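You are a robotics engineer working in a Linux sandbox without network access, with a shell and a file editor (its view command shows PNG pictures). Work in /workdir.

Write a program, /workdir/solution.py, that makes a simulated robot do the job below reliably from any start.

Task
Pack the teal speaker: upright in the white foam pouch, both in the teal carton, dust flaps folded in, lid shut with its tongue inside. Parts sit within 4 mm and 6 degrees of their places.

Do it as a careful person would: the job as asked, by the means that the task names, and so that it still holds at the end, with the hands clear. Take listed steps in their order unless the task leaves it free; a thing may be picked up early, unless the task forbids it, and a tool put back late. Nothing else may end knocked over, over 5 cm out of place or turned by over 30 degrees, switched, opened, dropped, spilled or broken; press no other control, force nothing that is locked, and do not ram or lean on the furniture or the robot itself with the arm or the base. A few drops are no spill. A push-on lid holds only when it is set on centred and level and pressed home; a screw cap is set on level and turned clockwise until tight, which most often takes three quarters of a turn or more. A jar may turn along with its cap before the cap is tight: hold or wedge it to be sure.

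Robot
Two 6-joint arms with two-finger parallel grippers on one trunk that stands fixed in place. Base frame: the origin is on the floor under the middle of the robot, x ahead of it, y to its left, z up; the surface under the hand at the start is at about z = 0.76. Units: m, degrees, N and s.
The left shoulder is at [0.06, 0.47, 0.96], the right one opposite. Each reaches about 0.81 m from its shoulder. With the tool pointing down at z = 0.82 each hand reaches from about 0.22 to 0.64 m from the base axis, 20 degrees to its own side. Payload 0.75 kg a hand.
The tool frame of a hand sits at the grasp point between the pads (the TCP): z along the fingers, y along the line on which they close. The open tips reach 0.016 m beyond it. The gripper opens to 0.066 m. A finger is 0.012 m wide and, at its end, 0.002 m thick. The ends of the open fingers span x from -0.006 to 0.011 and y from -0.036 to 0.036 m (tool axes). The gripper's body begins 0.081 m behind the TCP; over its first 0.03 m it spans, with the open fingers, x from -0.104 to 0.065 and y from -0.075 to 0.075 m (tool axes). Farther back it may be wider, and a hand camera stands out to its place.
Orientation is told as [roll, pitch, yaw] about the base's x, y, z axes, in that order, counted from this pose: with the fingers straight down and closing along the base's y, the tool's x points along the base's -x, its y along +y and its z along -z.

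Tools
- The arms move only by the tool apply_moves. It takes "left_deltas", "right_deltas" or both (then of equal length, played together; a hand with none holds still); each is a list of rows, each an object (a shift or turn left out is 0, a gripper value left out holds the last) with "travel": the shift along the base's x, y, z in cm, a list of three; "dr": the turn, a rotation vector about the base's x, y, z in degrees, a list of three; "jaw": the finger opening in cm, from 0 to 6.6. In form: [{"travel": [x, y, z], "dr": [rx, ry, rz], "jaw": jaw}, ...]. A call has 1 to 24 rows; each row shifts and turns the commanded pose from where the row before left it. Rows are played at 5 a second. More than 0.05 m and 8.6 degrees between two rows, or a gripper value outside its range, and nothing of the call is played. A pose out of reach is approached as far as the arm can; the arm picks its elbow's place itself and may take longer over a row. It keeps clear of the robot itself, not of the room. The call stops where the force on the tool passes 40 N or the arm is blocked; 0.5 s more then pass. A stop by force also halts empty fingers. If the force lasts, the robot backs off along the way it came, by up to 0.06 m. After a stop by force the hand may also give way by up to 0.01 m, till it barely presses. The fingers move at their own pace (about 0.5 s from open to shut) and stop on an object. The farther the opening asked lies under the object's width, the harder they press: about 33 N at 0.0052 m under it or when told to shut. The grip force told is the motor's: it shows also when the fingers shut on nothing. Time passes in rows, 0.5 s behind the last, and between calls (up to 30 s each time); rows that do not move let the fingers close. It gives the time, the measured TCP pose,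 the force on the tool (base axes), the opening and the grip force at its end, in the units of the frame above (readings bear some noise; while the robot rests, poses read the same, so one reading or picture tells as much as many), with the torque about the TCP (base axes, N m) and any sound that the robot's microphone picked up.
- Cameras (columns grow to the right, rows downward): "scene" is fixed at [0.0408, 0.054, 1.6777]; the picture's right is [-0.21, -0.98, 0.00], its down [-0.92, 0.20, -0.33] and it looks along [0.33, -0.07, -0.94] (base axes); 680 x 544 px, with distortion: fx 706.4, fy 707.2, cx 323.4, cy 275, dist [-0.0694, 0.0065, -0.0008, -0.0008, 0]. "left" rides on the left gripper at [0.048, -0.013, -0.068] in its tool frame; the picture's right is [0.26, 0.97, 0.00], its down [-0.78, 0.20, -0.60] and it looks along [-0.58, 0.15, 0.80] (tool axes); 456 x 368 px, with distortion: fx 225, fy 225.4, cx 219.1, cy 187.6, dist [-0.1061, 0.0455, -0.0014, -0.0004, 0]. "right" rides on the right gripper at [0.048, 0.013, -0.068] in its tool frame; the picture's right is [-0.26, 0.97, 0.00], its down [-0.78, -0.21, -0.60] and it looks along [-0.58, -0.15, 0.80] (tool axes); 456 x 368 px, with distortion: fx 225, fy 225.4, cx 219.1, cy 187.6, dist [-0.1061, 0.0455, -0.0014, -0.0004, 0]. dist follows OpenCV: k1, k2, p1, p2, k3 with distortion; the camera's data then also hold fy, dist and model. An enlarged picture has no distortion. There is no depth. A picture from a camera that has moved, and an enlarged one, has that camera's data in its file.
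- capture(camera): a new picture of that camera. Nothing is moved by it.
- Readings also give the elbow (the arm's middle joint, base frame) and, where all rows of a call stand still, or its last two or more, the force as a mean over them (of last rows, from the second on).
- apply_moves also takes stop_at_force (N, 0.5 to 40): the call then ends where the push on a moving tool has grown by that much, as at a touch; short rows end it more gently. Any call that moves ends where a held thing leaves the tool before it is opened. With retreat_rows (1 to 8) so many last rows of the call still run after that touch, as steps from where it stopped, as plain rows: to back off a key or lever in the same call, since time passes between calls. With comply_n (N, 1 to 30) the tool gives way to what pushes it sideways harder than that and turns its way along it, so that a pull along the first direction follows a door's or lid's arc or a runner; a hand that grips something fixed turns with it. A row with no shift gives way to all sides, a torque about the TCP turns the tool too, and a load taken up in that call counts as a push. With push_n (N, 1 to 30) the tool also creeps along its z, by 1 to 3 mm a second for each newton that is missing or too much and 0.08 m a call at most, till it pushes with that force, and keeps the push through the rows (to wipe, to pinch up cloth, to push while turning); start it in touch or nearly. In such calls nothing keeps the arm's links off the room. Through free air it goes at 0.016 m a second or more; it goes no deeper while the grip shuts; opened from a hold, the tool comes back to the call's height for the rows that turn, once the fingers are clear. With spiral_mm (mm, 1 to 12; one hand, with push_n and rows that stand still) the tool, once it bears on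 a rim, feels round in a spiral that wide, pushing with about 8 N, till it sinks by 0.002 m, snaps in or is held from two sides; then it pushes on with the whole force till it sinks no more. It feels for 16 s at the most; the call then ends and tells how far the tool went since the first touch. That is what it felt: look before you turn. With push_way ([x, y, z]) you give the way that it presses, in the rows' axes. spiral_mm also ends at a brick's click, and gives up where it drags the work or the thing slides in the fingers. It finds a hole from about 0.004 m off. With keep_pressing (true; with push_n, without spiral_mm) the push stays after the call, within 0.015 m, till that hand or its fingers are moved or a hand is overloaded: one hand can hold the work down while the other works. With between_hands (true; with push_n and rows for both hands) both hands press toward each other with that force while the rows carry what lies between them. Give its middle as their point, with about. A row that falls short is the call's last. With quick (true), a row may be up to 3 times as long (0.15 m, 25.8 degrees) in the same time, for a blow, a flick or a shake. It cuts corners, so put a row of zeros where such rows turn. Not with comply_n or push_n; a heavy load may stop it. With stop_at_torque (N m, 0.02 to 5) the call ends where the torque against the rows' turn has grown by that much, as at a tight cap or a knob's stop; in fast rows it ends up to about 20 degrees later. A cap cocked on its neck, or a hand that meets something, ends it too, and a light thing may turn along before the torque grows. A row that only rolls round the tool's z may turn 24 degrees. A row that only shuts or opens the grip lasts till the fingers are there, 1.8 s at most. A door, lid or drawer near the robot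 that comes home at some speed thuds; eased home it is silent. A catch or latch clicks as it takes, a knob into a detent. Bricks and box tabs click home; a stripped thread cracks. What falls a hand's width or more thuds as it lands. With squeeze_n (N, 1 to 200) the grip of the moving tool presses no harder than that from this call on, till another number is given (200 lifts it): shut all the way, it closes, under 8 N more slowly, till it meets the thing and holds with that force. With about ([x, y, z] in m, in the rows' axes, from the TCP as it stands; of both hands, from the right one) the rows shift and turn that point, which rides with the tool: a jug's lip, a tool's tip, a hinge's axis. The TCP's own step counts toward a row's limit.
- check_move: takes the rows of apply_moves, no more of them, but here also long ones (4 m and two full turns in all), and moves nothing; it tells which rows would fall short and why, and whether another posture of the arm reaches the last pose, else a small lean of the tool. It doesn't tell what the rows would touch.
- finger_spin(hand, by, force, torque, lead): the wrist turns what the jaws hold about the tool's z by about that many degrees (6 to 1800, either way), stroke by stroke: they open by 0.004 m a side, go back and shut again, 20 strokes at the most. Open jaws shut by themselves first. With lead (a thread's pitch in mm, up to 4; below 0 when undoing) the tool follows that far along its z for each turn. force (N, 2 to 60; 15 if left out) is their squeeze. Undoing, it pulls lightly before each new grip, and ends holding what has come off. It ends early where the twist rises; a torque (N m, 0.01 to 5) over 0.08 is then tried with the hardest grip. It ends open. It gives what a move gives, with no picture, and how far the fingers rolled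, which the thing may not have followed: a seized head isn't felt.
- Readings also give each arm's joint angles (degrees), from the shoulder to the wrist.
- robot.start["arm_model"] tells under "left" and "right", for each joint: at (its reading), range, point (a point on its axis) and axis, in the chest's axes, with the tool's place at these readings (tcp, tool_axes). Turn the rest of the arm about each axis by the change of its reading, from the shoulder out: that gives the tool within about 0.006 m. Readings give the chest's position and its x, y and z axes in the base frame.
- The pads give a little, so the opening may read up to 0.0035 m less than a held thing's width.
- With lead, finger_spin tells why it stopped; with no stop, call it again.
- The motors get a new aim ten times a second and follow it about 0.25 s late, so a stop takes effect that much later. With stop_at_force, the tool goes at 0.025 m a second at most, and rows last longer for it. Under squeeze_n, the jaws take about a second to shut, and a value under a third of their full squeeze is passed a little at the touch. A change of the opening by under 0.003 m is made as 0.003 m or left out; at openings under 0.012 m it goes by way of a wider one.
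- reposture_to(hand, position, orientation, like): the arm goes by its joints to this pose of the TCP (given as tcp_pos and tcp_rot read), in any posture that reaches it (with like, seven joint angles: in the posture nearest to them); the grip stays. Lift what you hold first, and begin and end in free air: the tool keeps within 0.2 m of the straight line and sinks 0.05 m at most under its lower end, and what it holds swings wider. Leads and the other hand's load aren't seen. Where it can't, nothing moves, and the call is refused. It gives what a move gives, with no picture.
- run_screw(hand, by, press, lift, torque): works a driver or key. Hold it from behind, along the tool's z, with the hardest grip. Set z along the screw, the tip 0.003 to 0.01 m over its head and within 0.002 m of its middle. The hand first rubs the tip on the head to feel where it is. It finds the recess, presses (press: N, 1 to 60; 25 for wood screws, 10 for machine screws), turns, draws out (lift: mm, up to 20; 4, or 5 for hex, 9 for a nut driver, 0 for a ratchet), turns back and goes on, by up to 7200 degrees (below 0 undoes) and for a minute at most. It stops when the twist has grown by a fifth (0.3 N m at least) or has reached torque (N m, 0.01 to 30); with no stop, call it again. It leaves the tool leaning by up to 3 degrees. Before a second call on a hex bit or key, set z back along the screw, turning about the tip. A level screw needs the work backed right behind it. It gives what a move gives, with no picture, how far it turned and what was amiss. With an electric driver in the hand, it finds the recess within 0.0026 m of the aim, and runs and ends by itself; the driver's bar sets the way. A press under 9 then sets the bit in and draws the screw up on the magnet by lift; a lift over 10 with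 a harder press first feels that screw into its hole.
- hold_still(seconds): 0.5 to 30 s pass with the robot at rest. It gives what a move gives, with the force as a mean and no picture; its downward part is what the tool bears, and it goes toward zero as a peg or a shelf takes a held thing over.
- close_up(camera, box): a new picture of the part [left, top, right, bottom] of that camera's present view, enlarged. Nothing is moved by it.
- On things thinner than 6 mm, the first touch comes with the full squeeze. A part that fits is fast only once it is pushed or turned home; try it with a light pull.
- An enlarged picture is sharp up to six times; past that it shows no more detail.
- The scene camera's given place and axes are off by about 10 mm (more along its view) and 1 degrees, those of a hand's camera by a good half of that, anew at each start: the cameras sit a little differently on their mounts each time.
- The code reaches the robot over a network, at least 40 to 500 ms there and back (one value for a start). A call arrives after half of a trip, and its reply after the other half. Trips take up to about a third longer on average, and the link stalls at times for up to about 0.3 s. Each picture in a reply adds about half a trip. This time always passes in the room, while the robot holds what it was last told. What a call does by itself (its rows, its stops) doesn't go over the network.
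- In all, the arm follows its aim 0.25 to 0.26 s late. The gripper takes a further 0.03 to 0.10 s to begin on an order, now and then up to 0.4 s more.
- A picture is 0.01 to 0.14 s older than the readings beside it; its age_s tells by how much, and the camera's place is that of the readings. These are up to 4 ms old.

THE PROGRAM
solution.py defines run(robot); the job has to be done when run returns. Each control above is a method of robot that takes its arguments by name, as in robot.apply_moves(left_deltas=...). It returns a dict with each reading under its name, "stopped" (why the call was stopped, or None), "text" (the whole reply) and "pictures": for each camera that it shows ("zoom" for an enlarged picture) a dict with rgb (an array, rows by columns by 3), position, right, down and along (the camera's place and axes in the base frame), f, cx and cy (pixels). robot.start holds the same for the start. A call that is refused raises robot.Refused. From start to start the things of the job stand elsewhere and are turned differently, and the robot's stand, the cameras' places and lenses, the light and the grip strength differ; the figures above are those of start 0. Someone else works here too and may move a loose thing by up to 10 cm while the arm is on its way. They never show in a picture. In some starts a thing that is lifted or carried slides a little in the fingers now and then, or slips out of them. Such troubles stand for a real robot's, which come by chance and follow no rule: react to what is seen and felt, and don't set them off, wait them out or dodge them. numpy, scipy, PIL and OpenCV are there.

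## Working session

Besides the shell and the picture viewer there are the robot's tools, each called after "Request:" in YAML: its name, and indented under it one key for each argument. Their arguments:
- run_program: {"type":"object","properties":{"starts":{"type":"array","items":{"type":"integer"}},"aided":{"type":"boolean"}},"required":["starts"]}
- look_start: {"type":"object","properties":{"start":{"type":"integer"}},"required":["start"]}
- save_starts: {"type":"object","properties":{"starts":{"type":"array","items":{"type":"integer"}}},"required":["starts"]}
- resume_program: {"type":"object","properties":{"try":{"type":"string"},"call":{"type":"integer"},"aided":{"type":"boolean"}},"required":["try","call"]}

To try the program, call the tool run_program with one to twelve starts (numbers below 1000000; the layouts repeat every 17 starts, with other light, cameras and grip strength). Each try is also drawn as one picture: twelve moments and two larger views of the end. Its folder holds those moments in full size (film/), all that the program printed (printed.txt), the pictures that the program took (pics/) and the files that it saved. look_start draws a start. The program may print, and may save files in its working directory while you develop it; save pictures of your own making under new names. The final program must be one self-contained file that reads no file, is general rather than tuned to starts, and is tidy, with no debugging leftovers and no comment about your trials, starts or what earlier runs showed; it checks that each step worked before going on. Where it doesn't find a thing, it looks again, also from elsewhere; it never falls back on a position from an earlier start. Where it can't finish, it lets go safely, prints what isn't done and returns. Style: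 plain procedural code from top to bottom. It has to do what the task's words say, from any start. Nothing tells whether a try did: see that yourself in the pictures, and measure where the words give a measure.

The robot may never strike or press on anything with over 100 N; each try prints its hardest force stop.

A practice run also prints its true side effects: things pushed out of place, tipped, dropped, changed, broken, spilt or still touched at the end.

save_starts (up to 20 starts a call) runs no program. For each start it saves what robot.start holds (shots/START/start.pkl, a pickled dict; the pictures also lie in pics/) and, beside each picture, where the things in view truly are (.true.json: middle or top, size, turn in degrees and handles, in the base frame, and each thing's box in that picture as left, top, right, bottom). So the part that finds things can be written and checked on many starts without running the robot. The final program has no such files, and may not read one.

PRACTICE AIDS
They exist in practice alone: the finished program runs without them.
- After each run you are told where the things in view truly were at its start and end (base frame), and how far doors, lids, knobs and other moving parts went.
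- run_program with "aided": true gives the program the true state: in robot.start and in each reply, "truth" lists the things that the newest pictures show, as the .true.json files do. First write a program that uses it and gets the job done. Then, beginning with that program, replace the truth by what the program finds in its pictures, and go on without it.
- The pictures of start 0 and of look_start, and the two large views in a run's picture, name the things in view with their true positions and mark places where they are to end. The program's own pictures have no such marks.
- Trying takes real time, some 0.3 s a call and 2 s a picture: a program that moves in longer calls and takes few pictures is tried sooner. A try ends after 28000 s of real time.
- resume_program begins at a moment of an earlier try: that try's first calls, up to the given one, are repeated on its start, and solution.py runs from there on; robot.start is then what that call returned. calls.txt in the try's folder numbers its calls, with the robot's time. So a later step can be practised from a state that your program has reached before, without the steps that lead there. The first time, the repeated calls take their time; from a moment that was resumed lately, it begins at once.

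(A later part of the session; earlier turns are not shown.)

```bash
cd /workdir && cat src/f_plan.py src/h_fold.py
```

```text
# ---------------------------------------------------------------- planning

GRIP_DEPTH = {'speaker': 0.017, 'pouch': 0.020, 'carton': 0.017}
GRIP_LINE = {'speaker': -0.0008, 'pouch': 0, 'carton': 0.0343}     # the carton is held by its front wall
HAND_BOXES = np.array([[(-0.006, -0.041, 0.004), (0.011, 0.041, 0.016)],        # fingers
                       [(-0.013, -0.050, -0.014), (0.014, 0.050, 0.004)],
                       [(-0.023, -0.062, -0.039), (0.019, 0.062, -0.014)],
                       [(-0.030, -0.075, -0.081), (0.026, 0.075, -0.039)],
                       [(0.020, -0.035, -0.100), (0.085, 0.035, -0.052)],       # camera
                       [(-0.104, -0.075, -0.200), (0.085, 0.075, -0.081)]])     # body


def obstacles(things, but=()):
    points = [apply(thing['pose'], thing['points']) for thing in things.values()
              if thing['pose'] is not None and thing['name'] not in but]
    return np.concatenate(points + [[(0, 0, 1)]])


def room(points, T, boxes):
    """The least distance from some points to boxes that stand at the pose T."""
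    P = apply(inv(T), points)[:, None]
    return norm(np.maximum(np.maximum(boxes[:, 0] - P, P - boxes[:, 1]), 0), axis=2).min()


def boxes_of(thing):
    """One box round a thing's body and one round what stands out from its top."""
    V, top = thing['mesh']['V'], HEIGHT[thing['name']]
    body = np.array([*HALF_SIZE[thing['name']], top])
    upper = V[V[:, 2] > top - 0.002]
    return np.array([[body * [-1, -1, 0], body], [upper.min(0), upper.max(0)]])


def room_from_above(points, thing, place):
    """The room round a thing at some place, whatever the heights."""
    return room(points, place, boxes_of(thing) * [1, 1, 0] + [[0, 0, -1], [0, 0, 1]])


def is_overhung(things, name):
    """Whether the carton's lid or a flap is in the way over a thing."""
    points = obstacles(things, but=[name])
    return room_from_above(points[points[:, 2] > TABLE + 0.11], things[name], things[name]['pose']) < 0.006


def room_for(arm, points, H):
    """The room round a hand at the pose H and round what it holds."""
    load = room(points, H @ arm['hold'], boxes_of(arm['held'])) if arm['held'] else np.inf
    return min(load, room(points, H, HAND_BOXES))


def pose_cost(arm, points, H, point, most):
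    """How awkward a working pose is; infinite where it is out of reach or too tight."""
    near = norm(H[:2, 3] - arm['shoulder'][:2]) < 0.7
    pose = leaned(arm, H, point, most, LOWEST[2] + 3 * DEG) if near else None
    gap = -1 if pose is None else room(np.r_[points, points - [0, 0, 0.03]], pose, HAND_BOXES)
    if gap < 0.004 or not reaches(arm, pose, 3 * DEG):
        return np.inf
    q = joints_for(arm, pose)
    return (tilt_of(pose @ inv(H)) / DEG + max(0, 0.02 - gap) / 0.004
            + (max(0, EASY_ELBOW - q[2]) / (7 * DEG)) ** 2 + (q[5] / (120 * DEG)) ** 2)


def grips(arms, things, name):
    """The ways to hold a thing across its width, as (cost, arm, the thing's pose in the hand)."""
    thing = things[name]
    if thing['pose'] is None:
        return [(0, arm, arm['hold']) for arm in arms if arm['held'] is thing]
    if is_overhung(things, name):
        return []
    points, found = obstacles(things, but=[name]), []
    middle = [0, GRIP_LINE[name], HEIGHT[name] - GRIP_DEPTH[name]]
    pitches = np.array([0, -10, 10] if name == 'carton' else [0, -10, 10, -20, 20]) * DEG
    for arm, flip, pitch in itertools.product(arms, FLIPS, pitches):
        grip = frame(flip[:3, :3] @ ry(pitch) @ DOWN, middle) @ frame(p=-TIP)
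        cost = pose_cost(arm, points, thing['pose'] @ grip, TIP, 5 * DEG) + abs(pitch) / (9 * DEG)
        found += [(cost, arm, inv(grip))] if cost < np.inf else []
    return found


def best_way(options, points, places, heights):
    """The cheapest of some grips to bring a thing down at one of some places, as (cost, arm, hold, place)."""
    best = (np.inf, None, None, None)
    for (cost, arm, hold), place in itertools.product(options, places):
        for height, most, weight in zip(heights, (6 * DEG, 1.5 * DEG), (0.4, 1)):
            if cost < best[0]:
                cost += weight * pose_cost(arm, points, place @ shift(z=height) @ inv(hold), hold[:3, 3], most)
        if cost < best[0]:
            best = (cost, arm, hold, place)
    return best


def way_into(arms, things, name, container):
    rim = HEIGHT[container]
    places = [] if is_overhung(things, container) else [things[container]['pose'] @ flip for flip in FLIPS]
    return best_way(grips(arms, things, name), obstacles(things, but=[name, container]), places,
                    (rim + 0.006, rim + GRIP_DEPTH[name] - HEIGHT[name]))


def transfers(things):
    return [pair for pair in (('speaker', 'pouch'), ('pouch', 'carton')) if pair[0] in things]


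def with_pose(things, name, pose):
    return {**things, name: dict(things[name], pose=pose)}


def at_berth(carton):
    """Whether the carton stands where both arms can work on its lid."""
    off = to_six(inv(carton['berth']) @ carton['pose'])
    return norm(off[:2]) < 0.03 and abs(off[5]) < 9 * DEG


def way_to_berth(arms, things):
    carton, points = things['carton'], obstacles(things, but=['carton'])
    free = room_from_above(points, carton, carton['berth']) > 0.012
    return best_way(grips(arms, things, 'carton'), points, [carton['berth']] * int(free), (0.005, 0))


def hitch(arms, things):
    """How awkward the steps that remain are; a next step that no arm can make counts heavily."""
    cost, most = (min(way_into(arms, things, 'speaker', 'pouch')[0], 60), 8) if 'speaker' in things else (0, 20)
    if not at_berth(things['carton']):
        cost += min(way_to_berth(arms, things)[0] / 4, most)
        things = with_pose(things, 'carton', things['carton']['berth'])
    return cost + (min(way_into(arms, things, 'pouch', 'carton')[0], most) if 'pouch' in things else 0)


def free_places(arms, things, area, name):
    """Free places for a thing on the bench, those that both arms reach well first."""
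    points, found = obstacles(things, but=[name]), []
    if name == 'pouch':
        points = np.r_[points, apply(things['carton']['berth'], things['carton']['points'])]
    for yaw in np.arange(0, 360 if name == 'carton' else 180, 30) * DEG:
        half = np.abs(rz(yaw)[:2, :2]) @ HALF_SIZE[name]
        for x, y in itertools.product(*map(np.arange, area[0] + half, area[1] - half, (0.02, 0.02))):
            place = frame(rz(yaw), [x, y, TABLE])
            gap = room_from_above(points, things[name], place)
            far = max(norm((place[:3, 3] - arm['shoulder'])[:2]) for arm in arms)
            if gap > 0.02:
                found.append((max(far, 0.52) + max(0, 0.055 - gap), place))
    return [place for _, place in sorted(found, key=lambda entry: entry[0])]


def way_aside(arms, things, area, name):
    """The best place to set a thing down for what follows, as (cost, arm, hold, place)."""
    options, points = grips(arms, things, name), obstacles(things, but=[name])
    places = free_places(arms, things, area, name) if options else []
    if name == 'carton' and way_to_berth(arms, things)[1]:
        places.insert(0, things[name]['berth'])
    best, tried = (np.inf, None, None, None), 0
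    for place in places:
        cost, arm, hold, place = best_way(options, points, [place @ flip for flip in FLIPS[:1 + (name != 'carton')]],
                                          (0.02, 0))
        if cost < np.inf:
            cost = cost / 2 + hitch(arms, with_pose(things, name, place))
            best, tried = min(best, (cost, arm, hold, place), key=lambda entry: entry[0]), tried + 1
        if tried > (20 if best[0] < 8 else 100):
            break
    return best


def centring_move(arms, things):
    """A move, as below, for a speaker that has come to rest near an end of the pouch, or else None.

    The pouch is let fall a few millimetres with one end low; the speaker then slides towards that end.
    """
    pouch = things.get('pouch')
    if not pouch or not pouch['contents'] or abs(pouch['seat'][0, 3]) < 0.0023 or pouch['carried'] > 5:
        return None
    slant = np.clip(-pouch['seat'][0, 3] / 0.0003, -12, 12) * DEG
    place = pouch['pose'] @ frame(ry(slant), [0, 0, 0.0075 + HALF_SIZE['pouch'][0] * abs(slant)])
    way = best_way(grips(arms, things, 'pouch'), obstacles(things, but=['pouch']), [place], (0.02, 0))
    return ('pouch', *way[1:]) if way[0] < 15 else None


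def next_move(arms, things, area):
    """What to carry next, as (name, arm, hold, goal); the goal is a container's name or a place.

    The carton goes to its berth while it is still empty, so that nothing shifts in it afterwards.
    """
    name, goal = transfers(things)[0] if transfers(things) else (None, 'carton')
    if goal == 'carton' and not at_berth(things['carton']):
        name, cost, (arm, hold, goal) = 'carton', hitch(arms, things), way_to_berth(arms, things)[1:]
    else:
        cost, arm, hold, _ = way_into(arms, things, name, goal)
    if arm and cost < 7:
        return name, arm, hold, goal
    moves = [(hitch(arms, things), name, arm, hold, goal)] if arm else []
    for other in ('pouch', 'speaker', 'carton'):
        if other in things and all(move[0] > (7 if other == 'pouch' else 12) for move in moves):
            cost, arm, hold, place = way_aside(arms, things, area, other)
            moves += [(cost + 3 + 3 * things[other]['carried'], other, arm, hold, place)] if arm else []
    if not moves:
        raise Trouble('no arm can move the %s on' % name)
    return min(moves, key=lambda entry: entry[0])[1:]


# ---------------------------------------------------------------- shutting the carton
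# The carton stands with its front towards the left arm. The right arm works from behind it.
# Places in this part are in the carton's frame.

LAP = 0.012                      # how far a fingertip reaches past the free edge that it pushes
STROKE_GAP = 0.036
TUCK_LEAN = 28 * DEG             # the back of a finger then stands nearly upright
TUCK_LID = 21 * DEG              # the lid's angle while the tongue is bent in
TUCKED = np.array([0, 0.033, 0.1225])     # the fingertips' place that holds the tongue just inside the wall
BEFORE_LID = np.array([0, 0.065, 0.147])
CLEAR_LID, PRESSED_LID = 26 * DEG, -6 * DEG    # the pushing hand's places on the lid's arc
TONGUE_OUT = 14 * DEG            # a lid that stands higher has its tongue outside
UNFOLDED = 35                    # the tongue's angle in degrees, once its crease is opened


def tips_at(place, point, yaw=0, lean=0):
    """The hand's pose with its fingertips at a point, turned by yaw and leaned to the carton's front."""
    return place @ frame(rx(-lean) @ rz(yaw) @ DOWN, point) @ frame(p=-TIP)


def on_lid(radius, angle, over=0):
    return np.array([0, *LID_HINGE]) + rx(angle) @ [0, radius, over]


def follow(arm, poses, **options):
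    """Pass through some poses, one to a row, while touching the carton."""
    poses = [within_reach(arm, H, TIP, 15 * DEG) for H in poses]
    drive(arm, [joints_for(arm, H) for H in poses], touching=True, **options)


def approach(arm, things, H, away, jaw):
    """Go to the pose H by way of a pose that far away from it."""
    H = within_reach(arm, H, TIP, 15 * DEG)
    travel(arm, things, lifted(arm, shift(*away) @ H, 0), OVER_ALL + np.array([0, 0.03, 0.06]), jaw=jaw)
    move(arm, [H], step=0.02)
    settle(arm, H, TIP, within=0.0025, below=0.003)


def expect(carton, **angles):
    """Note the angles, in degrees, that the folds should have now."""
    folds = carton['form'].copy()
    for part, angle in angles.items():
        folds[{'flaps': list(FLAPS), 'lid': LID, 'tongue': TONGUE}[part]] = angle * DEG
    reshape(carton, folds)
    carton['touches'] += 1


def fold_flap(arm, things, part):
    """Get behind a dust flap with the inside of one finger, lift it over and press it down."""
    carton, end = things['carton'], (1, -1)[part]
    start = max(carton['form'][part] + 3 * DEG, np.pi / 2)
    way = [(FLAP_LENGTH * np.cos(a), FLAP_LENGTH * np.sin(a) - LAP - 0.01 * (a - np.pi / 2))
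           for a in np.arange(start, np.pi / 2, -7.5 * DEG)]
    way += [(FLAP_LENGTH - LAP) * np.array([np.cos(a), np.sin(a)]) for a in np.r_[90:10:-7.5, 9, 5, 2, 0] * DEG]
    way = [(way[0][0] - 0.008, way[0][1]), *way]
    poses = [tips_at(carton['pose'], [end * (FLAP_HINGE[0] - inward - STROKE_GAP / 2), -0.004, FLAP_HINGE[1] + up],
                     -np.pi / 2) for inward, up in way]
    approach(arm, things, poses[0], (0, 0, 0.04), STROKE_GAP)
    follow(arm, poses[1:], rest=3)
    move(arm, [lifted(arm, hand(arm), HEIGHT['carton'] + 0.04)], step=0.015)


def raise_lid(arm, things):
    """Pinch the tongue and swing the lid up by it.

    This also opens the tongue's crease, so that the tongue will press on the front wall and hold the lid.
    """
    carton = things['carton']
    poses = [tips_at(carton['pose'], on_lid(LID_LENGTH, angle), lean=20 * DEG) @ shift(z=-0.0035)
             for angle in np.linspace(carton['form'][LID], 85 * DEG, 15)]
    approach(arm, things, poses[0], -0.035 * poses[0][:3, 2], 0.026)
    set_jaw(arm, 0, squeeze_n=3)
    follow(arm, poses[1:], rest=9)
    set_jaw(arm, 0.05)
    expect(carton, lid=105, tongue=UNFOLDED)
    move(arm, [drawn_back(arm, 0.05)])


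def pusher_pose(place, angle):
    return tips_at(place, on_lid(0.048, angle, 0.005), np.pi / 2, -60 * DEG)


def push_lid(arm, angle):
    """Take the shut fingers along the lid's arc to that angle."""
    angles = np.linspace(arm['at'], angle, int(abs(arm['at'] - angle) / (4 * DEG)) + 2)[1:]
    follow(arm, [pusher_pose(arm['carton'], a) for a in angles])
    arm['at'] = angle


def get_behind_lid(arm, things):
    """Bring the pushing hand to the outside of the lid; it keeps its own measure of the carton."""
    carton = things['carton']
    pose, form = carton['pose'], carton['form']
    view_from_above(arm, things, 'carton', yaw_of(pose) + np.pi / 2, doubt=0.03)
    arm.update(carton=carton['pose'], at=max(form[LID] + 14 * DEG, 45 * DEG))
    approach(arm, things, pusher_pose(arm['carton'], arm['at']), (0, -0.06, 0.025), 0.0)
    carton['pose'] = pose
    reshape(carton, form)


def lower_lid(front, rear, things):
    """Hold both dust flaps down while the lid comes over them; sprung up, they would jam it."""
    def holding(y, rise):
        return tips_at(things['carton']['pose'], [0, y, 0.1205 + rise], -np.pi / 2, 60 * DEG)

    approach(front, things, holding(0.015, 0.032), (0, 0.085, 0.03), WIDE)
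    move(front, [holding(0.015, 0)], step=0.012, touching=True)
    push_lid(rear, 46 * DEG)
    expect(things['carton'], flaps=5, lid=46)
    move(front, [holding(0.05, 0.008), holding(0.08, 0.012), holding(0.11, 0.05)], step=0.015)


def tucking(things, point):
    return tips_at(things['carton']['pose'], point, lean=TUCK_LEAN)


def watch_lid(front, things, doubt=0.006):
    """Look from the tucking hand; returns the lid's angle and the fingertips' place."""
    _, T = look(front, things, 'carton', doubt, [0.01, 0.01, 0.003, 0.01, 0.01, 0.05], least=0.5)
    things['carton']['pose'] = hand(front) @ front['mount'] @ T
    return things['carton']['form'][LID], apply(inv(front['mount'] @ T), TIP)


def bend_tongue(front, rear, things, lid):
    """Bend the tongue in with the back of a finger; returns the lid's angle and the fingertips' place.

    The finger follows the arc of the tongue's edge, which would not slide on it.
    """
    for _ in range(3):
        if not -3.5 * DEG < lid - TUCK_LID < 1.5 * DEG:
            push_lid(rear, rear['at'] - np.clip(lid - TUCK_LID, -5 * DEG, 12 * DEG))
            lid = watch_lid(front, things)[0]
    arc = [on_lid(LID_LENGTH, TUCK_LID) + rx(TUCK_LID - bend) @ [0, TONGUE_LENGTH, 0] - [0, 0, under]
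           for bend, under in np.linspace((25 * DEG, 0.006), (97.5 * DEG, 0.0038), 12)]
    move(front, [tucking(things, arc[0] + [0, 0.008, 0])], step=0.012)
    settle(front, tucking(things, arc[0] + [0, 0.008, 0]), TIP, within=0.0015, below=0.003)
    watch_lid(front, things)
    follow(front, [tucking(things, point) for point in [arc[0] + [0, 0.004, 0], *arc]], rest=1)
    expect(things['carton'], tongue=100)
    return watch_lid(front, things)


def leave_tongue(front, things):
    move(front, [tucking(things, TUCKED + [0, 0.012, 0.002]), tucking(things, BEFORE_LID)], step=0.008)


def tuck_tongue(front, rear, things, lid):
    """Bend the tongue in and lower the lid till the tongue is behind the front wall.

    It is bent no farther and no longer than needed, as it must keep its spring to hold the lid.
    """
    for _ in range(3):
        lid, tips = bend_tongue(front, rear, things, lid)
        if tips[1] < TUCKED[1] + 0.0025:
            break
        leave_tongue(front, things)
        lid = watch_lid(front, things)[0]
    else:
        raise Trouble('the tongue does not bend in')
    for _ in range(3):
        miss = (TUCKED - tips) * [0, 1, 1]
        if miss[1] > -0.0009 and abs(miss[2]) < 0.004:
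            break
        nudge(front, things['carton']['pose'][:3, :3] @ np.clip(miss, -0.002, 0.002))
        lid, tips = watch_lid(front, things)
    for most in (20 * DEG, 5 * DEG):
        push_lid(rear, rear['at'] - min(lid - 8 * DEG, most))
        expect(things['carton'], lid=9)
        lid = watch_lid(front, things)[0]
        if lid < 11.5 * DEG:
            break
    leave_tongue(front, things)


def ease_off(arm):
    """Take the fingers off the lid very slowly; let go briskly, it would follow them up."""
    pressed = apply(hand(arm), TIP)[2]
    for _ in range(10):
        nudge(arm, np.array([0, 0, 0.0045]), rows=24, rest=0)
        if apply(hand(arm), TIP)[2] > pressed + 0.006:
            break
    arm['at'] = 10 * DEG


def shut_lid(front, rear, things):
    """Tuck the tongue in and press the lid home, till it stays shut.

    A lid that does not stay is let spring open and pressed down with the tongue outside, which opens
    the tongue's crease again for the next go.
    """
    carton = things['carton']
    push_lid(rear, CLEAR_LID)
    expect(carton, lid=min(CLEAR_LID, carton['form'][LID]) / DEG)
    travel(front, things, tucking(things, BEFORE_LID), (0.16, OVER_ALL), jaw=0.0, squeeze_n=10)
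    lid = watch_lid(front, things, doubt=0.012)[0]
    if lid > 45 * DEG:
        raise Trouble('the lid does not come down')
    for ajar in (3.5 * DEG, 4 * DEG, 5 * DEG, 6 * DEG):
        if lid > TONGUE_OUT:
            tuck_tongue(front, rear, things, lid)
        push_lid(rear, PRESSED_LID)
        ease_off(rear)
        push_lid(rear, CLEAR_LID)
        expect(carton, lid=0, tongue=88)
        front['robot'].hold_still(seconds=5)
        if watch_lid(front, things)[0] < ajar:
            return
        for angle in (PRESSED_LID, CLEAR_LID) * 2:
            push_lid(rear, angle)
        expect(carton, lid=22, tongue=23)
        lid = watch_lid(front, things)[0]
    raise Trouble('the lid does not stay shut')


def shut_carton(arms, things):
    """Make the folds that are still to be made, and look at the carton after each."""
    (front, rear), carton = arms, things['carton']
    view_from_above(front, things, 'carton', yaw_of(carton['pose']), doubt=0.03)
    for _ in range(3):
        flaps = [part for part in FLAPS if carton['form'][part] > 70 * DEG]
        if not flaps or carton['form'][LID] < 75 * DEG:
            break
        for part in flaps:
            fold_flap(front, things, part)
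        expect(carton, flaps=42)
        view_from_above(front, things, 'carton', yaw_of(carton['pose']) + np.pi / 2)
    else:
        raise Trouble('the dust flaps do not stay folded')
    if carton['form'][LID] > 120 * DEG:
        raise_lid(front, things)
        view_from_above(front, things, 'carton', yaw_of(carton['pose']))
        if carton['form'][LID] > 120 * DEG:
            raise Trouble('the lid was not raised')
    park(front)
    get_behind_lid(rear, things)
    if carton['form'][LID] > 58 * DEG:
        lower_lid(front, rear, things)
    shut_lid(front, rear, things)
```

```bash
cd /workdir && cat dev/rel_an.py && python3 dev/rel_an.py 053 054 | cut -c1-260; cat dev/dbg.py; cat dev/sol_dbg.py; ls runs | tail -10
```

```text
import sys, glob, re
for f in sorted(sum((glob.glob('/workdir/runs/%s*/dbg.txt' % a) for a in sys.argv[1:]), [])):
    L = [re.sub(r' +', ' ', l).replace('[ ', '[').replace(' ]', ']') for l in open(f)]
    for i, l in enumerate(L):
        if ' SHOWS carton True' in l:
            j = max(k for k in range(i) if '== move' in L[k]); B = L[j:i]
            looks = [(re.search(r'change (\[.*?\])', b)[1] + re.search(r'vs truth (\[.*?\])', b)[1]) if 'NONE' not in b else '-' for b in B if 'look l carton' in b]
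            st = [b for b in B if 'settle' in b][-1]
            end = [x for x in L if ' IN ' in x][-1]
            print(f.split('/')[-2][1:], L[j].split()[6], 'F' + [b for b in B if 'firm' in b][0].split()[-1], *looks, '\n     ', re.findall(r'\[[^]]*\]', st)[-2:], 'seat', l.split('seat')[1].strip(), 'END', end.split(' IN ')[1].split(' t=')[0])
53_start20 0 F5.3 [-4.3 -3.9 -0.8 0.][-4.1 1.7 -0.8] [-0.5 -0.3 0.4 -0.][-4.6 1.4 -0.4] [0.6 0.3 -0.2 0.1][-4. 1.7 -0.6] [0.1 0.2 0.6 0.3][-3.9 0.9 0.1] 
      ['[-0.5 0.5 -0.2]', '[0. -0.2 -0.1]'] seat [-0.9 0.5] true [2. -0.1 4. 0.] [1. -0.1 4. 0.] END [0.9 -1.1 4. 0.] [0.1 1. 4. 0.]
53_start21 20 F4.1 [-0.5 -0.1 0.3 -0.][-14.7 -8.4 -0.8] [0.1 -0.3 -0. 0.1][-14.5 -8.7 -0.8] [-0.4 -0.7 -0. 0.1][-14.8 -9.4 -0.8] [1. 0.8 -0.6 -0.9][-13.9 -8.5 -1.4] 
      ['[-0.1 -0.2 -2.3]', '[0.3 0. -0.]'] seat [-1.2 -3.] true [-1. 0.1 4. 0.] [-0.2 -2. 4. 1.] END [-0.2 -2. 4. -1.] [-0.1 -1. 4. 1.]
53_start22 0 F1.6 [-0.1 0.1 0.1 0.][-9.5 -1.7 -0.4] [0.4 0.2 -0.1 0.3][-9.1 -1.5 -0.4] [-0.5 -0.2 0.8 -0.3][-9.6 -1.7 0.3] 
      ['[0.7 0. -0.]', '[0.1 -0.3 0.2]'] seat [-0.1 0.3] true [-1. 0.1 4. 0.] [1.1 0.9 4. 0.] END [-1. 0.1 4. 0.] [0. 0. 4. 0.]
53_start29 0 F5.2 [-0.3 -0. -0.3 0.][-5.9 -2.1 -1.1] [-0.2 0.2 0.3 -0.1][-6.2 -1.9 -0.9] [0.5 -0.3 0. 0.1][-5.7 -2.2 -0.8] [0.1 0.4 0.2 0.][-5.6 -1.8 -0.6] 
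      ['[-0.4 -0.3 0.7]', '[0.2 0. -0.3]'] seat [-1.1 -0.6] true [-1. 0.1 4. 1.] [-1. 0.1 4. 0.] END [-0.1 -1. 4. 1.] [-0.9 1.1 4. 0.]
53_start30 20 F3.3 [1. -0.5 -0.9 -0.][4.4 -3.9 -1.3] [-0.7 -0.6 -0.1 -0.1][3.8 -4.5 -1.4] [0.3 0.4 0.1 0.1][4. -4. -1.3] [2.7 -0.4 0.2 -3.8][3.8 -4.2 -1.1] 
      ['[-0.2 -0.1 -3.5]', '[-0. 0.1 -0.1]'] seat [1.3 -2.2] true [-0.9 1.1 4. 1.] [-0. 0. 4. 1.] END [0.1 1. 4. 1.] [1. -0. 4. 1.]
53_start32 0 F6.4 [0.1 0.3 0.6 -0.][6. 3.6 -1.] [-0.9 0.1 -0.2 0.][5.1 3.7 -1.2] [1. -0.7 -0. -0.1][6.1 2.9 -1.3] [0. 0.5 0. 0.2][6.2 3.4 -1.2] 
      ['[-0.2 0. -0.9]', '[0.1 -0.1 0.]'] seat [-1.6 1.5] true [1. 0. 4. 0.] [-1. 2. 4. 0.] END [1. 0. 4. 0.] [-1. 2. 4. 0.]
54_start23 0 F2.5 [0.3 0.1 0.1 0.][-7.8 2.2 -0.8] [-2.8 1.7 -0. 0.5][-10.8 3.6 -0.8] [1.4 -2.2 -0.1 -0.5][-9.1 1.6 -0.9] [0.4 -2.1 0.3 -0.7][-8.5 1.5 -0.6] 
      ['[0.3 -0.4 0.1]', '[0.4 -0.1 0.2]'] seat [-2.3 -4.4] true [1.2 1.9 4. 0.] [-1.3 -2.9 4. 0.] END [1.1 0.9 4. 0.] [-0.7 3.1 4. 0.]
54_start24 0 F6.3 [-0.1 0.1 0.1 -0.1][4.9 -0.4 -1.3] [-1.5 0. -0.1 0.1][3.4 -0.5 -1.4] [2.1 0.5 -0.1 -0.][5.4 0.1 -1.4] [1. -6.4 0.2 0.1][5. -1.3 -1.2] 
      ['[-0.6 -0.2 0.5]', '[0.1 -0. 0.1]'] seat [4.7 -4.] true [-3. 0.3 4. 0.] [1.7 -3.2 4. 0.] END [-2.9 1.4 4. -1.] [2. -0.2 4. 2.]
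54_start27 10 F1.9 [0.3 0.4 -0.7 -0.2][8.1 2.1 -0.1] [0.5 0.4 0. -0.1][8.6 2.5 -0.] [0.8 -4.3 0.2 -1.6][8.7 3.3 0.1] 
      ['[0.9 -0.2 1.5]', '[0.2 -0.3 -0.1]'] seat [1.4 -4.2] true [0.9 -1.1 4. -1.] [0.9 -2. 4. 0.] END [0.9 -2. 4. 0.] [-0.1 -2. 4. 0.]
54_start28 0 F2.0 [-0.1 0.2 0. 0.][0.9 -3.3 -0.] [1.3 1. 0. -0.8][2. -2.2 0.] [-1.3 -1. 0.1 0.6][0.8 -4.2 0.1] 
      ['[0.6 0.6 -0.4]', '[-0.5 -0.1 -0.]'] seat [2.9 4.3] true [-0.2 -2. 4. 0.] [3.2 1.7 4. 0.] END [0.9 -1.1 4. 0.] [3.3 2.7 4. 0.]
54_start31 10 F2.0 [0.4 -0.1 -0.1 0.][-4.6 2.3 -0.2] [0.4 0.7 -0. 0.1][-4.3 3. -0.2] [-0.5 -0.8 0.2 -0.1][-4.8 2.1 -0.] 
      ['[0.7 -0.2 -0.2]', '[0.3 -0. -0.]'] seat [-0.4 -3.2] true [1.1 0.9 4. 0.] [-0.1 -2. 4. 0.] END [0.1 1. 4. 0.] [-0.1 -1. 4. 0.]
54_start33 0 F3.0 [-0.2 -0.1 0.4 0.][-10.8 -6.5 -0.1] [2.3 -1.2 0.2 -0.1][-8.3 -7.4 0.1] [-1.8 1.9 -0.3 -0.][-10.2 -5.7 -0.2] [-0.4 -0.8 -0.2 0.2][-10.5 -5.5 -0.3] 
      ['[-0.6 -0.5 -0.7]', '[0.2 0.2 0.3]'] seat [-2.2 -0.] true [-2. 0.1 4. 0.] [0.1 1. 4. -1.] END [-2. -0.9 4. 0.] [-1. 0.1 4. -1.]
"""Development wrapper: logs truth, calls and fit overlays of main.py."""
import sys, time, pickle, os; sys.path.insert(0, '/workdir')
import numpy as np, cv2
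import main as m
from main import *
from PIL import Image
np.set_printoptions(precision=2, suppress=True, linewidth=200)
S = dict(truth={}, n=0, calls=0, out=open('dbg.txt', 'w'), t0=time.time(), fits=[])
NAMES = {'teal carton': 'carton', 'white foam pouch': 'pouch', 'teal speaker': 'speaker', 'left teal dust flap': 'f+', 'right teal dust flap': 'f-', 'teal carton lid': 'lid', 'tongue of the teal carton': 'tongue'}
def log(*a):
    print(f"[{S['calls']}]", *a, file=S['out'], flush=True)
def note(r):
    for t in r.get('truth') or []:
        if t['name'] in NAMES: S['truth'][NAMES[t['name']]] = t
def state(only=None):
    o = []
    for n, t in sorted(S['truth'].items()):
        if only and n not in only: continue
        o.append(f"{n} {t['now']}" if 'now' in t else f"{n[:3]} {np.round(np.array(t['centre'])*1000).astype(int).tolist()} {t.get('yaw')} t{t.get('tilt')}")
    return ' '.join(o)
FOLDS = ('f+', 'f-', 'lid', 'tongue')
def true_pose(n):
    t = S['truth'][n]; return frame(rz(t['yaw']*DEG), [*t['centre'][:2], t['centre'][2]-t['size'][2]/2])
def six(T): x = to_six(T); return np.r_[x[:3]*1000, x[3:]/DEG]
class TimeUp(Exception): pass
class Proxy:
    def __init__(s, robot): s.r = robot; s.start = robot.start; s.Refused = robot.Refused; note(robot.start)
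    def __getattr__(s, k):
        f = getattr(s.r, k)
        def call(**kw):
            r = f(**kw); S['calls'] += 1; note(r); S['clock'] = r.get('clock', S.get('clock', 0)); S['reply'] = r
            extra = [l for l in r['text'].split('\n') if l and not l.startswith(('left_', 'right_', 'chest', 'clock', 'taken', 'left joints', 'right joints', 'truth')) and 'times;' not in l]
            extra = [l for l in extra if not l.startswith('stops so far')]
            if r.get('stopped') or extra: log('  !', k, r.get('stopped'), ' | '.join(extra)[:300])
            if S['clock'] > S.get('limit', 9e9) and not S.get('over'): S['over'] = True; raise TimeUp()
            return r
        return call
def overlay(pic, mesh, T, others, q):
    img = pic['rgb'].copy()
    try: e = m.outline(mesh, T, others)
    except Exception: return
    for p, s in zip(pixels(pic, apply(T, e['P'])), is_strong(e)):
        if np.abs(p).max() < 3000: cv2.circle(img, tuple(np.round(p*16).astype(int)), 16, (255, 0, 0) if s else (0, 0, 255), -1, cv2.LINE_AA, 4)
    cv2.putText(img, f"{S['n']} c{S['calls']} q{q:.2f}", (4, 16), 0, 0.55, (255, 255, 0), 2)
    Image.fromarray(img).save(f"fit_{S['n']:03d}.jpg", quality=85); S['n'] += 1
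_fit = m.fit
def fit(pic, build, T, form, others, *a, **k):
    U, f, q = _fit(pic, build, T, form, others, *a, **k); overlay(pic, build(f), U, others, q); S['q'] = q; S['form'] = f; S.setdefault('qs', []).append(q)
    return U, f, q
m.fit = fit
def wrap(name, before=None, after=None):
    f = getattr(m, name)
    def g(*a, **k):
        x = before(*a, **k) if before else None
        try: r = f(*a, **k)
        except Trouble as e: log('FAIL', name, e, 'fit', S['n']-1, round(S.get('q', 0), 2)); raise
        if after: after(x, r, *a, **k)
        return r
    setattr(m, name, g); globals()[name] = g
def clock(): return S.get('clock', 0)
def now(): return f't={clock()} real={time.time()-S["t0"]:.0f}'
def after_look(before, r, arm, things, name, *a, **k):
    if r[1] is None: return log('look', arm['side'][0], name, 'fit', S['n']-1, f"q{S['q']:.2f}", 'NONE')
    T = hand(arm) @ arm['mount'] @ r[1]
    log('look', arm['side'][0], name, 'fit', S['n']-1, f"q{S['q']:.2f}", 'change', six(inv(before) @ things[name]['pose'])[[0, 1, 2, 5]].round(1), 'tilt', (T[:2, 2]/DEG).round(1),
        *(('vs truth', ((things[name]['pose']-true_pose(name))[:3, 3]*1000).round(1)) if name in S['truth'] else ()),
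        *(('folds', (things[name]['form']/DEG).round(1), state(FOLDS)) if name == 'carton' and not arm['held'] else ()))
wrap('look', lambda arm, things, name, *a, **k: things[name]['pose'], after_look)
wrap('find_fingers', None, lambda x, r, arm: log('fingers', arm['side'][0], f'q{S["q"]:.2f}', six(inv(arm['given']) @ arm['mount'])[:3]))
wrap('find_on_bench', None, lambda x, r, pic, view, thing: log('bench', thing['name'], 'fit', S['n']-1, f"q{S.get('q', 0):.2f}", None if r is None else six(r)[[0, 1, 5]].round(), state([thing['name']])))
err = lambda arm, H, point: ((apply(hand(arm), point)-apply(H, point))*1000).round(1)
def before_settle(arm, H, point, **k): S['settle'] = (H, point, [err(arm, H, point)])
def after_settle(x, r, arm, H, point, **k): log('  settle', *S.pop('settle')[2], 'turn', six(inv(H) @ hand(arm))[3:].round(1), 'elbow', round(arm['q'][2]/DEG))
wrap('settle', before_settle, after_settle)
wrap('drive', None, lambda x, r, arm, *a, **k: 'settle' in S and S['settle'][2].append(err(arm, *S['settle'][:2])))
wrap('set_jaw', None, lambda x, r, arm, gap, **k: log('  jaw', gap, k, arm['gap'], r.get(arm['side']+'_finger_force'), state(['carton', 'pouch', 'speaker', 'lid', 'tongue'] if len(S['world'][1]) == 1 else ['pouch', 'speaker'])))
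wrap('lower', None, lambda x, r, arm, above, H, point: log('  lower', r, err(arm, H, point)))
wrap('measure_hold', lambda arm, *a: arm['hold'], lambda x, r, arm, *a: log('  hold', r, 'fit', S['n']-1, f"q{S['q']:.2f}", 'gap', arm['gap'], 'change', six(inv(x @ shift(z=0.08)) @ arm['hold'] @ shift(z=0.08)).round(1), 'tips', (apply(inv(arm['hold']), TIP)*1000).round(1)))
wrap('next_move', None, lambda x, r, *a: log('== move', r[0], r[1]['side'], 'pitch', round(tilt_of(frame(DOWN) @ r[2])/DEG), r[3] if isinstance(r[3], str) else six(r[3])[[0, 1, 5]].round(), now()))
def rel(a, b):
    if a not in S['truth'] or b not in S['truth']: return ''
    x = six(inv(true_pose(b)) @ true_pose(a)); return np.r_[x[:3], (x[5]+90) % 180-90].round(1)
wrap('is_seated', None, lambda x, r, arm, things, name, c: log('SEAT', name, r, 'q', np.round(S['qs'][-2:], 2), 'seen', ((things[c]['contents'][0]['V'][:128].mean(0)-speaker_mesh()['V'][:128].mean(0))*1000).round(1) if r else '', 'true', rel('speaker', 'pouch'), rel('pouch', 'carton') if c == 'carton' else ''))
wrap('side_view', None, lambda x, r, *a: log('  side view firmness', round(r[0], 1)))
wrap('nudge', None, lambda x, r, arm, step, **k: log('  nudge', (step*1000).round(1), 'z', round(apply(hand(arm), TIP)[2]*1000-760, 1), state(['lid', 'tongue'])))
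wrap('survey', None, lambda x, r, arms, things, bench, pic: log('area', bench['area'].ravel().round(3)*1000, 'error', bench['error']*1000))
def checkpoint(tag):
    arms, things, bench = S['world']
    pickle.dump(([{k: v for k, v in arm.items() if k != 'robot'} for arm in arms], things, bench, S['truth']), open(f"ck_{S['calls']}.pkl", 'wb'))
    log('CK', tag, state(), *(('IN', rel('speaker', 'pouch'), rel('pouch', 'carton')) if len(things) == 1 else ()), now())
def restore(robot, run, call):
    arms, things, bench, truth = pickle.load(open(f'/workdir/runs/{run}/ck_{call}.pkl', 'rb'))
    S['calls'] = call; S['truth'] = truth; robot = Proxy(robot)
    for arm in arms: arm['robot'] = robot
    S['world'] = arms, things, bench
    return robot, arms, things, bench
wrap('take_stock', lambda robot, arms, things, bench: S.update(world=(arms, things, bench)), lambda x, r, *a: checkpoint('stock'))
for name in ('pick', 'carry', 'fold_flap', 'raise_lid', 'get_behind_lid', 'lower_lid', 'tuck_tongue', 'ease_off', 'shut_lid'):
    wrap(name, None, lambda x, r, *a, name=name, **k: checkpoint(name))
wrap('watch_lid', None, lambda x, r, *a, **k: log('  watch lid', round(r[0]/DEG, 1), 'tips', (r[1]*1000).round(1)))
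wrap('push_lid', None, lambda x, r, arm, angle: log('  push', round(angle/DEG, 1), 'tips', (apply(inv(arm['carton']) @ hand(arm), TIP)*1000).round(1), 'F', S['reply'].get(arm['side']+'_force')))
wrap('follow', None, lambda x, r, arm, poses, **k: log('  follow miss', err(arm, poses[-1], TIP), 'elbow', round(arm['q'][2]/DEG), state(['carton', 'lid', 'tongue'])))
wrap('centring_move', None, lambda x, r, *a: r and log('== CENTRE', r[1]['side'], 'slant', round(tilt_of(r[3])/DEG, 1), now()))
wrap('shows_speaker', None, lambda x, r, arm, things, c: log('  SHOWS', c, r, 'q', np.round(S['qs'][-2:], 2), 'seat', six(things[c]['seat'])[:2].round(1) if r else '', 'true', rel('speaker', 'pouch'), rel('pouch', 'carton') if c == 'carton' else ''))
import sys, os; sys.path.insert(0, '/workdir/dev')
import dbg
def run(robot):
    dbg.S['limit'] = 850
    try: dbg.m.run(dbg.Proxy(robot))
    except dbg.TimeUp: print('time up')
    dbg.log('END', dbg.state(), dbg.now())
053_start30
053_start32
054_start23
054_start24
054_start25
054_start26
054_start27
054_start28
054_start31
054_start33
```

```bash
cd /workdir && cat dev/f.sh; grep -n "== move\|SHOWS" runs/054_start28/dbg.txt | cut -c1-200; awk '/== move pouch.*carton/{p=1} p{print} /SHOWS carton/{if(p) exit}' runs/054_start28/dbg.txt | sed 's/  */ /g' | cut -c1-230
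```

```text
#!/bin/sh
# f.sh RUN A B : compact log
awk -v a=$2 -v b=$3 '{n=substr($1,2)+0} n>=a && n<=b' /workdir/runs/$1/dbg.txt | sed -E 's/f\+ [-0-9.]* f- [-0-9.]* //; s/tongue [0-9.]*//; s/real=.*//; s/ folds.*//; s/ +/ /g' | cut -c1-${4:-190}
15:[19] == move speaker right pitch 10 pouch t=40.5 real=119
36:[48]   SHOWS pouch True q [1.   0.24] seat [ 1.9 -1.1] true [ 2.8 -1.6  4.  -1. ] 
39:[48] == move pouch right pitch 10 [262. -64.  90.] t=83.5 real=231
50:[64]   SHOWS pouch True q [1.  0.2] seat [1.8 0.2] true [ 2. -0.  4.  0.] 
52:[64] == move carton left pitch 0 [350. 135.   5.] t=106.7 real=300
73:[103] == move pouch left pitch 0 carton t=171.3 real=504
92:[127]   SHOWS carton True q [0.32 0.87] seat [2.9 4.3] true [-0.2 -2.   4.   0. ] [3.2 1.7 4.  0. ]
[103] == move pouch left pitch 0 carton t=171.3 real=504
[105] look l carton fit 58 q0.97 change [-0.1 0.2 0. 0. ] tilt [0.1 0.3] vs truth [ 0.9 -3.3 -0. ] folds [131.2 132.1 142.6 99.9] f+ 132.1 f- 132.1 lid 140.7 tongue 100.0
[107] look l pouch fit 59 q1.00 change [ 0.1 0.2 0.1 -0. ] tilt [-0.1 -0.1] vs truth [-1.3 -2.7 0.2]
[109] look l pouch fit 60 q0.99 change [-0. -0.3 -0.6 0. ] tilt [0. 0.] vs truth [-1. -2.7 -0.4]
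[111] settle [-0.6 1.9 -1.7] [ 0.3 -0.2 -3.1] turn [-0.3 -0.6 0.1] elbow 49
[112] lower True [ 1.1 -0.4 1.5]
[112] settle [ 1.1 -0.4 1.5] turn [-0.5 -1. 0.1] elbow 49
[113] jaw 0 {'squeeze_n': 25} 0.0565 22.1 pou [258, -60, 805] 91.0 t0 spe [258, -58, 812] 91.0 t0
[114] CK pick car [348, 136, 819] 5.0 t0 f+ 132.1 f- 132.1 lid 140.7 pou [256, -57, 819] 91.0 t1 spe [256, -55, 826] 91.0 t1 tongue 100.0 t=186.1 real=552
[114] side view firmness 2.0
[117] hold True fit 61 q1.00 gap 0.0565 change [-0.4 -1. 0.5 -0.1 -0.2 0.1] tips [-0.4 -0.1 70.9]
[118] settle [0. 0. 1.4] turn [ 0. -0.3 -0.1] elbow 83
[119] lower True [ 0.1 -0.3 0.9]
[120] lower True [0.1 0.7 0.5]
[121] hold True fit 62 q1.00 gap 0.0565 change [0.2 0. 0.1 0.1 0.1 0. ] tips [-0.6 -0.2 70.7]
[121] look l carton fit 63 q0.92 change [ 1.3 1. 0. -0.8] tilt [-0. 0.] vs truth [ 2. -2.2 0. ]
[123] settle [-1.1 -0.6 4.2] [-1.1 -1.7 -0.3] [ 0.6 0.6 -0.4] turn [-0.5 -0.1 -0. ] elbow 91
[124] jaw 0.066 {} 0.066 0.0 pou [351, 139, 809] -175.0 t0 spe [351, 141, 816] -175.0 t0
[127] look l carton fit 64 q0.97 change [-1.3 -1. 0.1 0.6] tilt [0.1 0.3] vs truth [ 0.8 -4.2 0.1] folds [131.1 132.3 143. 99.9] f+ 132.1 f- 132.0 lid 140.8 tongue 100.0
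[127] SHOWS carton True q [0.32 0.87] seat [2.9 4.3] true [-0.2 -2. 4. 0. ] [3.2 1.7 4. 0. ]
```

```bash
cd /workdir && awk '/== move pouch.*carton/{p=1} p{print} /FAIL/{if(p) exit}' runs/054_start26/dbg.txt | sed 's/  */ /g' | cut -c1-230 | tail -16
```

```text
[99] settle [ 0.2 -0.2 -0.2] turn [-0.4 -0.3 0.1] elbow 50
[100] jaw 0 {'squeeze_n': 25} 0.0564 22.5 pou [253, -57, 805] 89.0 t0 spe [253, -55, 812] -91.0 t0
[101] CK pick car [332, 128, 819] 4.0 t0 f+ 132.0 f- 132.0 lid 140.5 pou [252, -54, 817] 89.0 t1 spe [252, -53, 824] -91.0 t1 tongue 100.0 t=163.6 real=461
[101] side view firmness 2.3
[104] hold True fit 60 q0.66 gap 0.0564 change [ 1.4 -0.3 0.1 -0.2 0.2 0. ] tips [-1.1 0.1 69.2]
[104] look l carton fit 61 q0.97 change [-0.9 0.7 0.2 -0. ] tilt [-0. 0.] vs truth [17.1 7.5 -0. ]
[106] hold True fit 62 q0.75 gap 0.0564 change [ 0. 0.1 0. 0.3 -0.1 0. ] tips [-1.2 -0. 69.1]
[107] settle [ 0. 0.6 -0.6] turn [ 0. -0.1 0.1] elbow 83
[108] lower True [ 0.5 -0.3 -0.2]
[109] lower True [0.1 1. 0.8]
[110] hold True fit 63 q1.00 gap 0.0564 change [-0.1 -0. 0. 0. 0.1 0. ] tips [-1.1 0. 69.1]
[110] look l carton fit 64 q0.94 change [ 1.1 -0.5 -0. 0.7] tilt [0. 0.] vs truth [18.3 7.1 -0.1]
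[112] settle [-0.5 1.5 4.9] [-1.6 0.8 -1.8] [ 0.9 -0.3 -1.9] turn [ 0.1 -0.4 -0.1] elbow 91
[113] jaw 0.066 {} 0.066 0.1 pou [335, 125, 808] 180.0 t0 spe [333, 125, 816] 0.0 t0
[115] ! apply_moves None heard: thud
[117] FAIL look the carton is not where it was seen before fit 66 0.37
```

```bash
cd /workdir && for r in 054_start24 054_start27 053_start30; do echo $r; awk '/== move pouch.*carton/{p=1} p{print} /SHOWS carton/{if(p) exit}' runs/$r/dbg.txt | sed 's/  */ /g; s/folds.*//' | cut -c1-200 | tail -15; done
```

```text
054_start24
[108] jaw 0 {'squeeze_n': 25} 0.0566 22.4 pou [260, -67, 805] 91.0 t0 spe [260, -69, 812] 91.0 t0
[109] CK pick car [346, 138, 819] 5.0 t0 f+ 132.0 f- 132.0 lid 140.6 pou [259, -65, 818] 91.0 t1 spe [259, -67, 825] 91.0 t1 tongue 100.0 t=180.2 real=511
[109] side view firmness 6.3
[112] hold True fit 64 q0.78 gap 0.0566 change [-1.1 -1. 0.6 0.1 -0.2 0. ] tips [-0.6 0.1 71.1]
[112] look l carton fit 65 q0.91 change [-1.5 0. -0.1 0.1] tilt [0. 0.] vs truth [ 3.4 -0.5 -1.4]
[114] hold True fit 66 q0.79 gap 0.0566 change [-0. -0. -0. -0.2 0.1 -0. ] tips [-0.5 0.2 71.1]
[116] settle [ 1.3 -0.7 1. ] [ 0.7 -0.5 0.9] turn [ 0.1 0.1 -0.1] elbow 83
[117] lower True [ 0.1 -0.5 -0.2]
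[118] lower True [-1.4 0.4 -0. ]
[119] hold True fit 67 q1.00 gap 0.0566 change [ 0. -0. -0.2 -0.2 0.1 0. ] tips [-0.5 0.3 71.3]
[119] look l carton fit 68 q0.89 change [ 2.1 0.5 -0.1 -0. ] tilt [-0. -0.] vs truth [ 5.4 0.1 -1.4]
[120] settle [-3.1 0.2 4. ] [-0.6 -0.2 0.5] turn [ 0.1 -0. 0.1] elbow 92
[121] jaw 0.066 {} 0.0661 0.0 pou [350, 130, 809] -174.0 t0 spe [353, 130, 816] -174.0 t0
[124] look l carton fit 69 q0.97 change [ 1. -6.4 0.2 0.1] tilt [ 0.2 -0.6] vs truth [ 5. -1.3 -1.2] 
[124] SHOWS carton True q [0.34 0.82] seat [ 4.7 -4. ] true [-3. 0.3 4. 0. ] [ 1.7 -3.2 4. 0. ]
054_start27
[104] lower True [-0.6 -0.4 -0.6]
[104] settle [-0.6 -0.4 -0.6] turn [ 0.2 -0.3 0.3] elbow 47
[105] jaw 0 {'squeeze_n': 25} 0.0566 22.2 pou [305, -88, 805] -91.0 t0 spe [306, -89, 812] -91.0 t0
[106] CK pick car [342, 132, 819] 4.0 t0 f+ 132.0 f- 132.1 lid 140.5 pou [305, -86, 817] -91.0 t1 spe [305, -86, 824] -91.0 t1 tongue 100.0 t=173.1 real=530
[106] side view firmness 1.9
[109] hold True fit 62 q1.00 gap 0.0566 change [-0.3 0.1 0.1 -0.3 0.1 -0. ] tips [-1. -0.1 69.3]
[110] settle [ 1.1 -0. 0.7] turn [ 0.1 -0.4 0.2] elbow 90
[111] lower True [-0.5 0.6 0.5]
[112] lower True [-1. 0.5 0.3]
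[113] hold True fit 63 q0.98 gap 0.0566 change [ 0. 0. -0. -0. -0.1 0. ] tips [-1. -0.2 69.3]
[113] look l carton fit 64 q0.97 change [ 0.5 0.4 0. -0.1] tilt [-0. 0.] vs truth [ 8.6 2.5 -0. ]
[115] settle [-1.6 0. 4. ] [ 1.7 -2.1 1.9] [ 0.9 -0.2 1.5] turn [ 0.2 -0.3 -0.1] elbow 97
[116] jaw 0.066 {} 0.0659 0.0 pou [344, 125, 809] 3.0 t0 spe [345, 124, 816] 2.0 t0
[119] look l carton fit 65 q0.97 change [ 0.8 -4.3 0.2 -1.6] tilt [0.3 0.2] vs truth [8.7 3.3 0.1] 
[119] SHOWS carton True q [0.92 0.21] seat [ 1.4 -4.2] true [ 0.9 -1.1 4. -1. ] [ 0.9 -2. 4. 0. ]
053_start30
[147] jaw 0 {'squeeze_n': 25} 0.0567 23.3 pou [378, -60, 805] 0.0 t0 spe [380, -60, 812] 180.0 t0
[148] CK pick car [387, 137, 819] 6.0 t0 f+ 132.0 f- 132.0 lid 140.7 pou [376, -59, 818] 0.0 t1 spe [378, -59, 825] 180.0 t1 tongue 100.0 t=221.6 real=501
[148] side view firmness 3.3
[151] hold True fit 74 q1.00 gap 0.0567 change [-0.4 -1.6 -0.2 -0.1 0.1 -0.1] tips [ 0.6 -0.1 70.1]
[151] look l carton fit 75 q0.88 change [-0.7 -0.6 -0.1 -0.1] tilt [ 0. -0.] vs truth [ 3.8 -4.5 -1.4]
[153] hold True fit 76 q1.00 gap 0.0567 change [ 0. 0. -0. 0. 0. -0.] tips [ 0.6 -0.1 70.2]
[158] settle [0.1 1.2 0.5] [-0.5 1.1 -0.3] [-0.5 1.1 -0.4] [ 1.8 -0.9 -1.1] [ 0.4 -0.6 -1.4] turn [ 0.3 -0.1 0.3] elbow 53
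[159] lower True [-2.4 1.4 -3.3]
[160] lower True [-2. 0.5 -0.7]
[161] hold True fit 77 q1.00 gap 0.0568 change [0.1 0. 0.1 0.1 0.1 0. ] tips [ 0.5 -0.2 70.1]
[161] look l carton fit 78 q0.92 change [0.3 0.4 0.1 0.1] tilt [-0. 0.] vs truth [ 4. -4. -1.3]
[163] settle [-2.1 -0.5 3.2] [-2.2 2.3 -2.8] [-0.2 -0.1 -3.5] turn [-0. 0.1 -0.1] elbow 62
[164] jaw 0.066 {} 0.0659 0.1 pou [390, 136, 809] -177.0 t1 spe [391, 135, 816] 4.0 t1
[167] look l carton fit 79 q0.97 change [ 2.7 -0.4 0.2 -3.8] tilt [ 0.3 -0.5] vs truth [ 3.8 -4.2 -1.1] 
[167] SHOWS carton True q [0.87 0.26] seat [ 1.3 -2.2] true [-0.9 1.1 4. 1. ] [-0. 0. 4. 1.]
```

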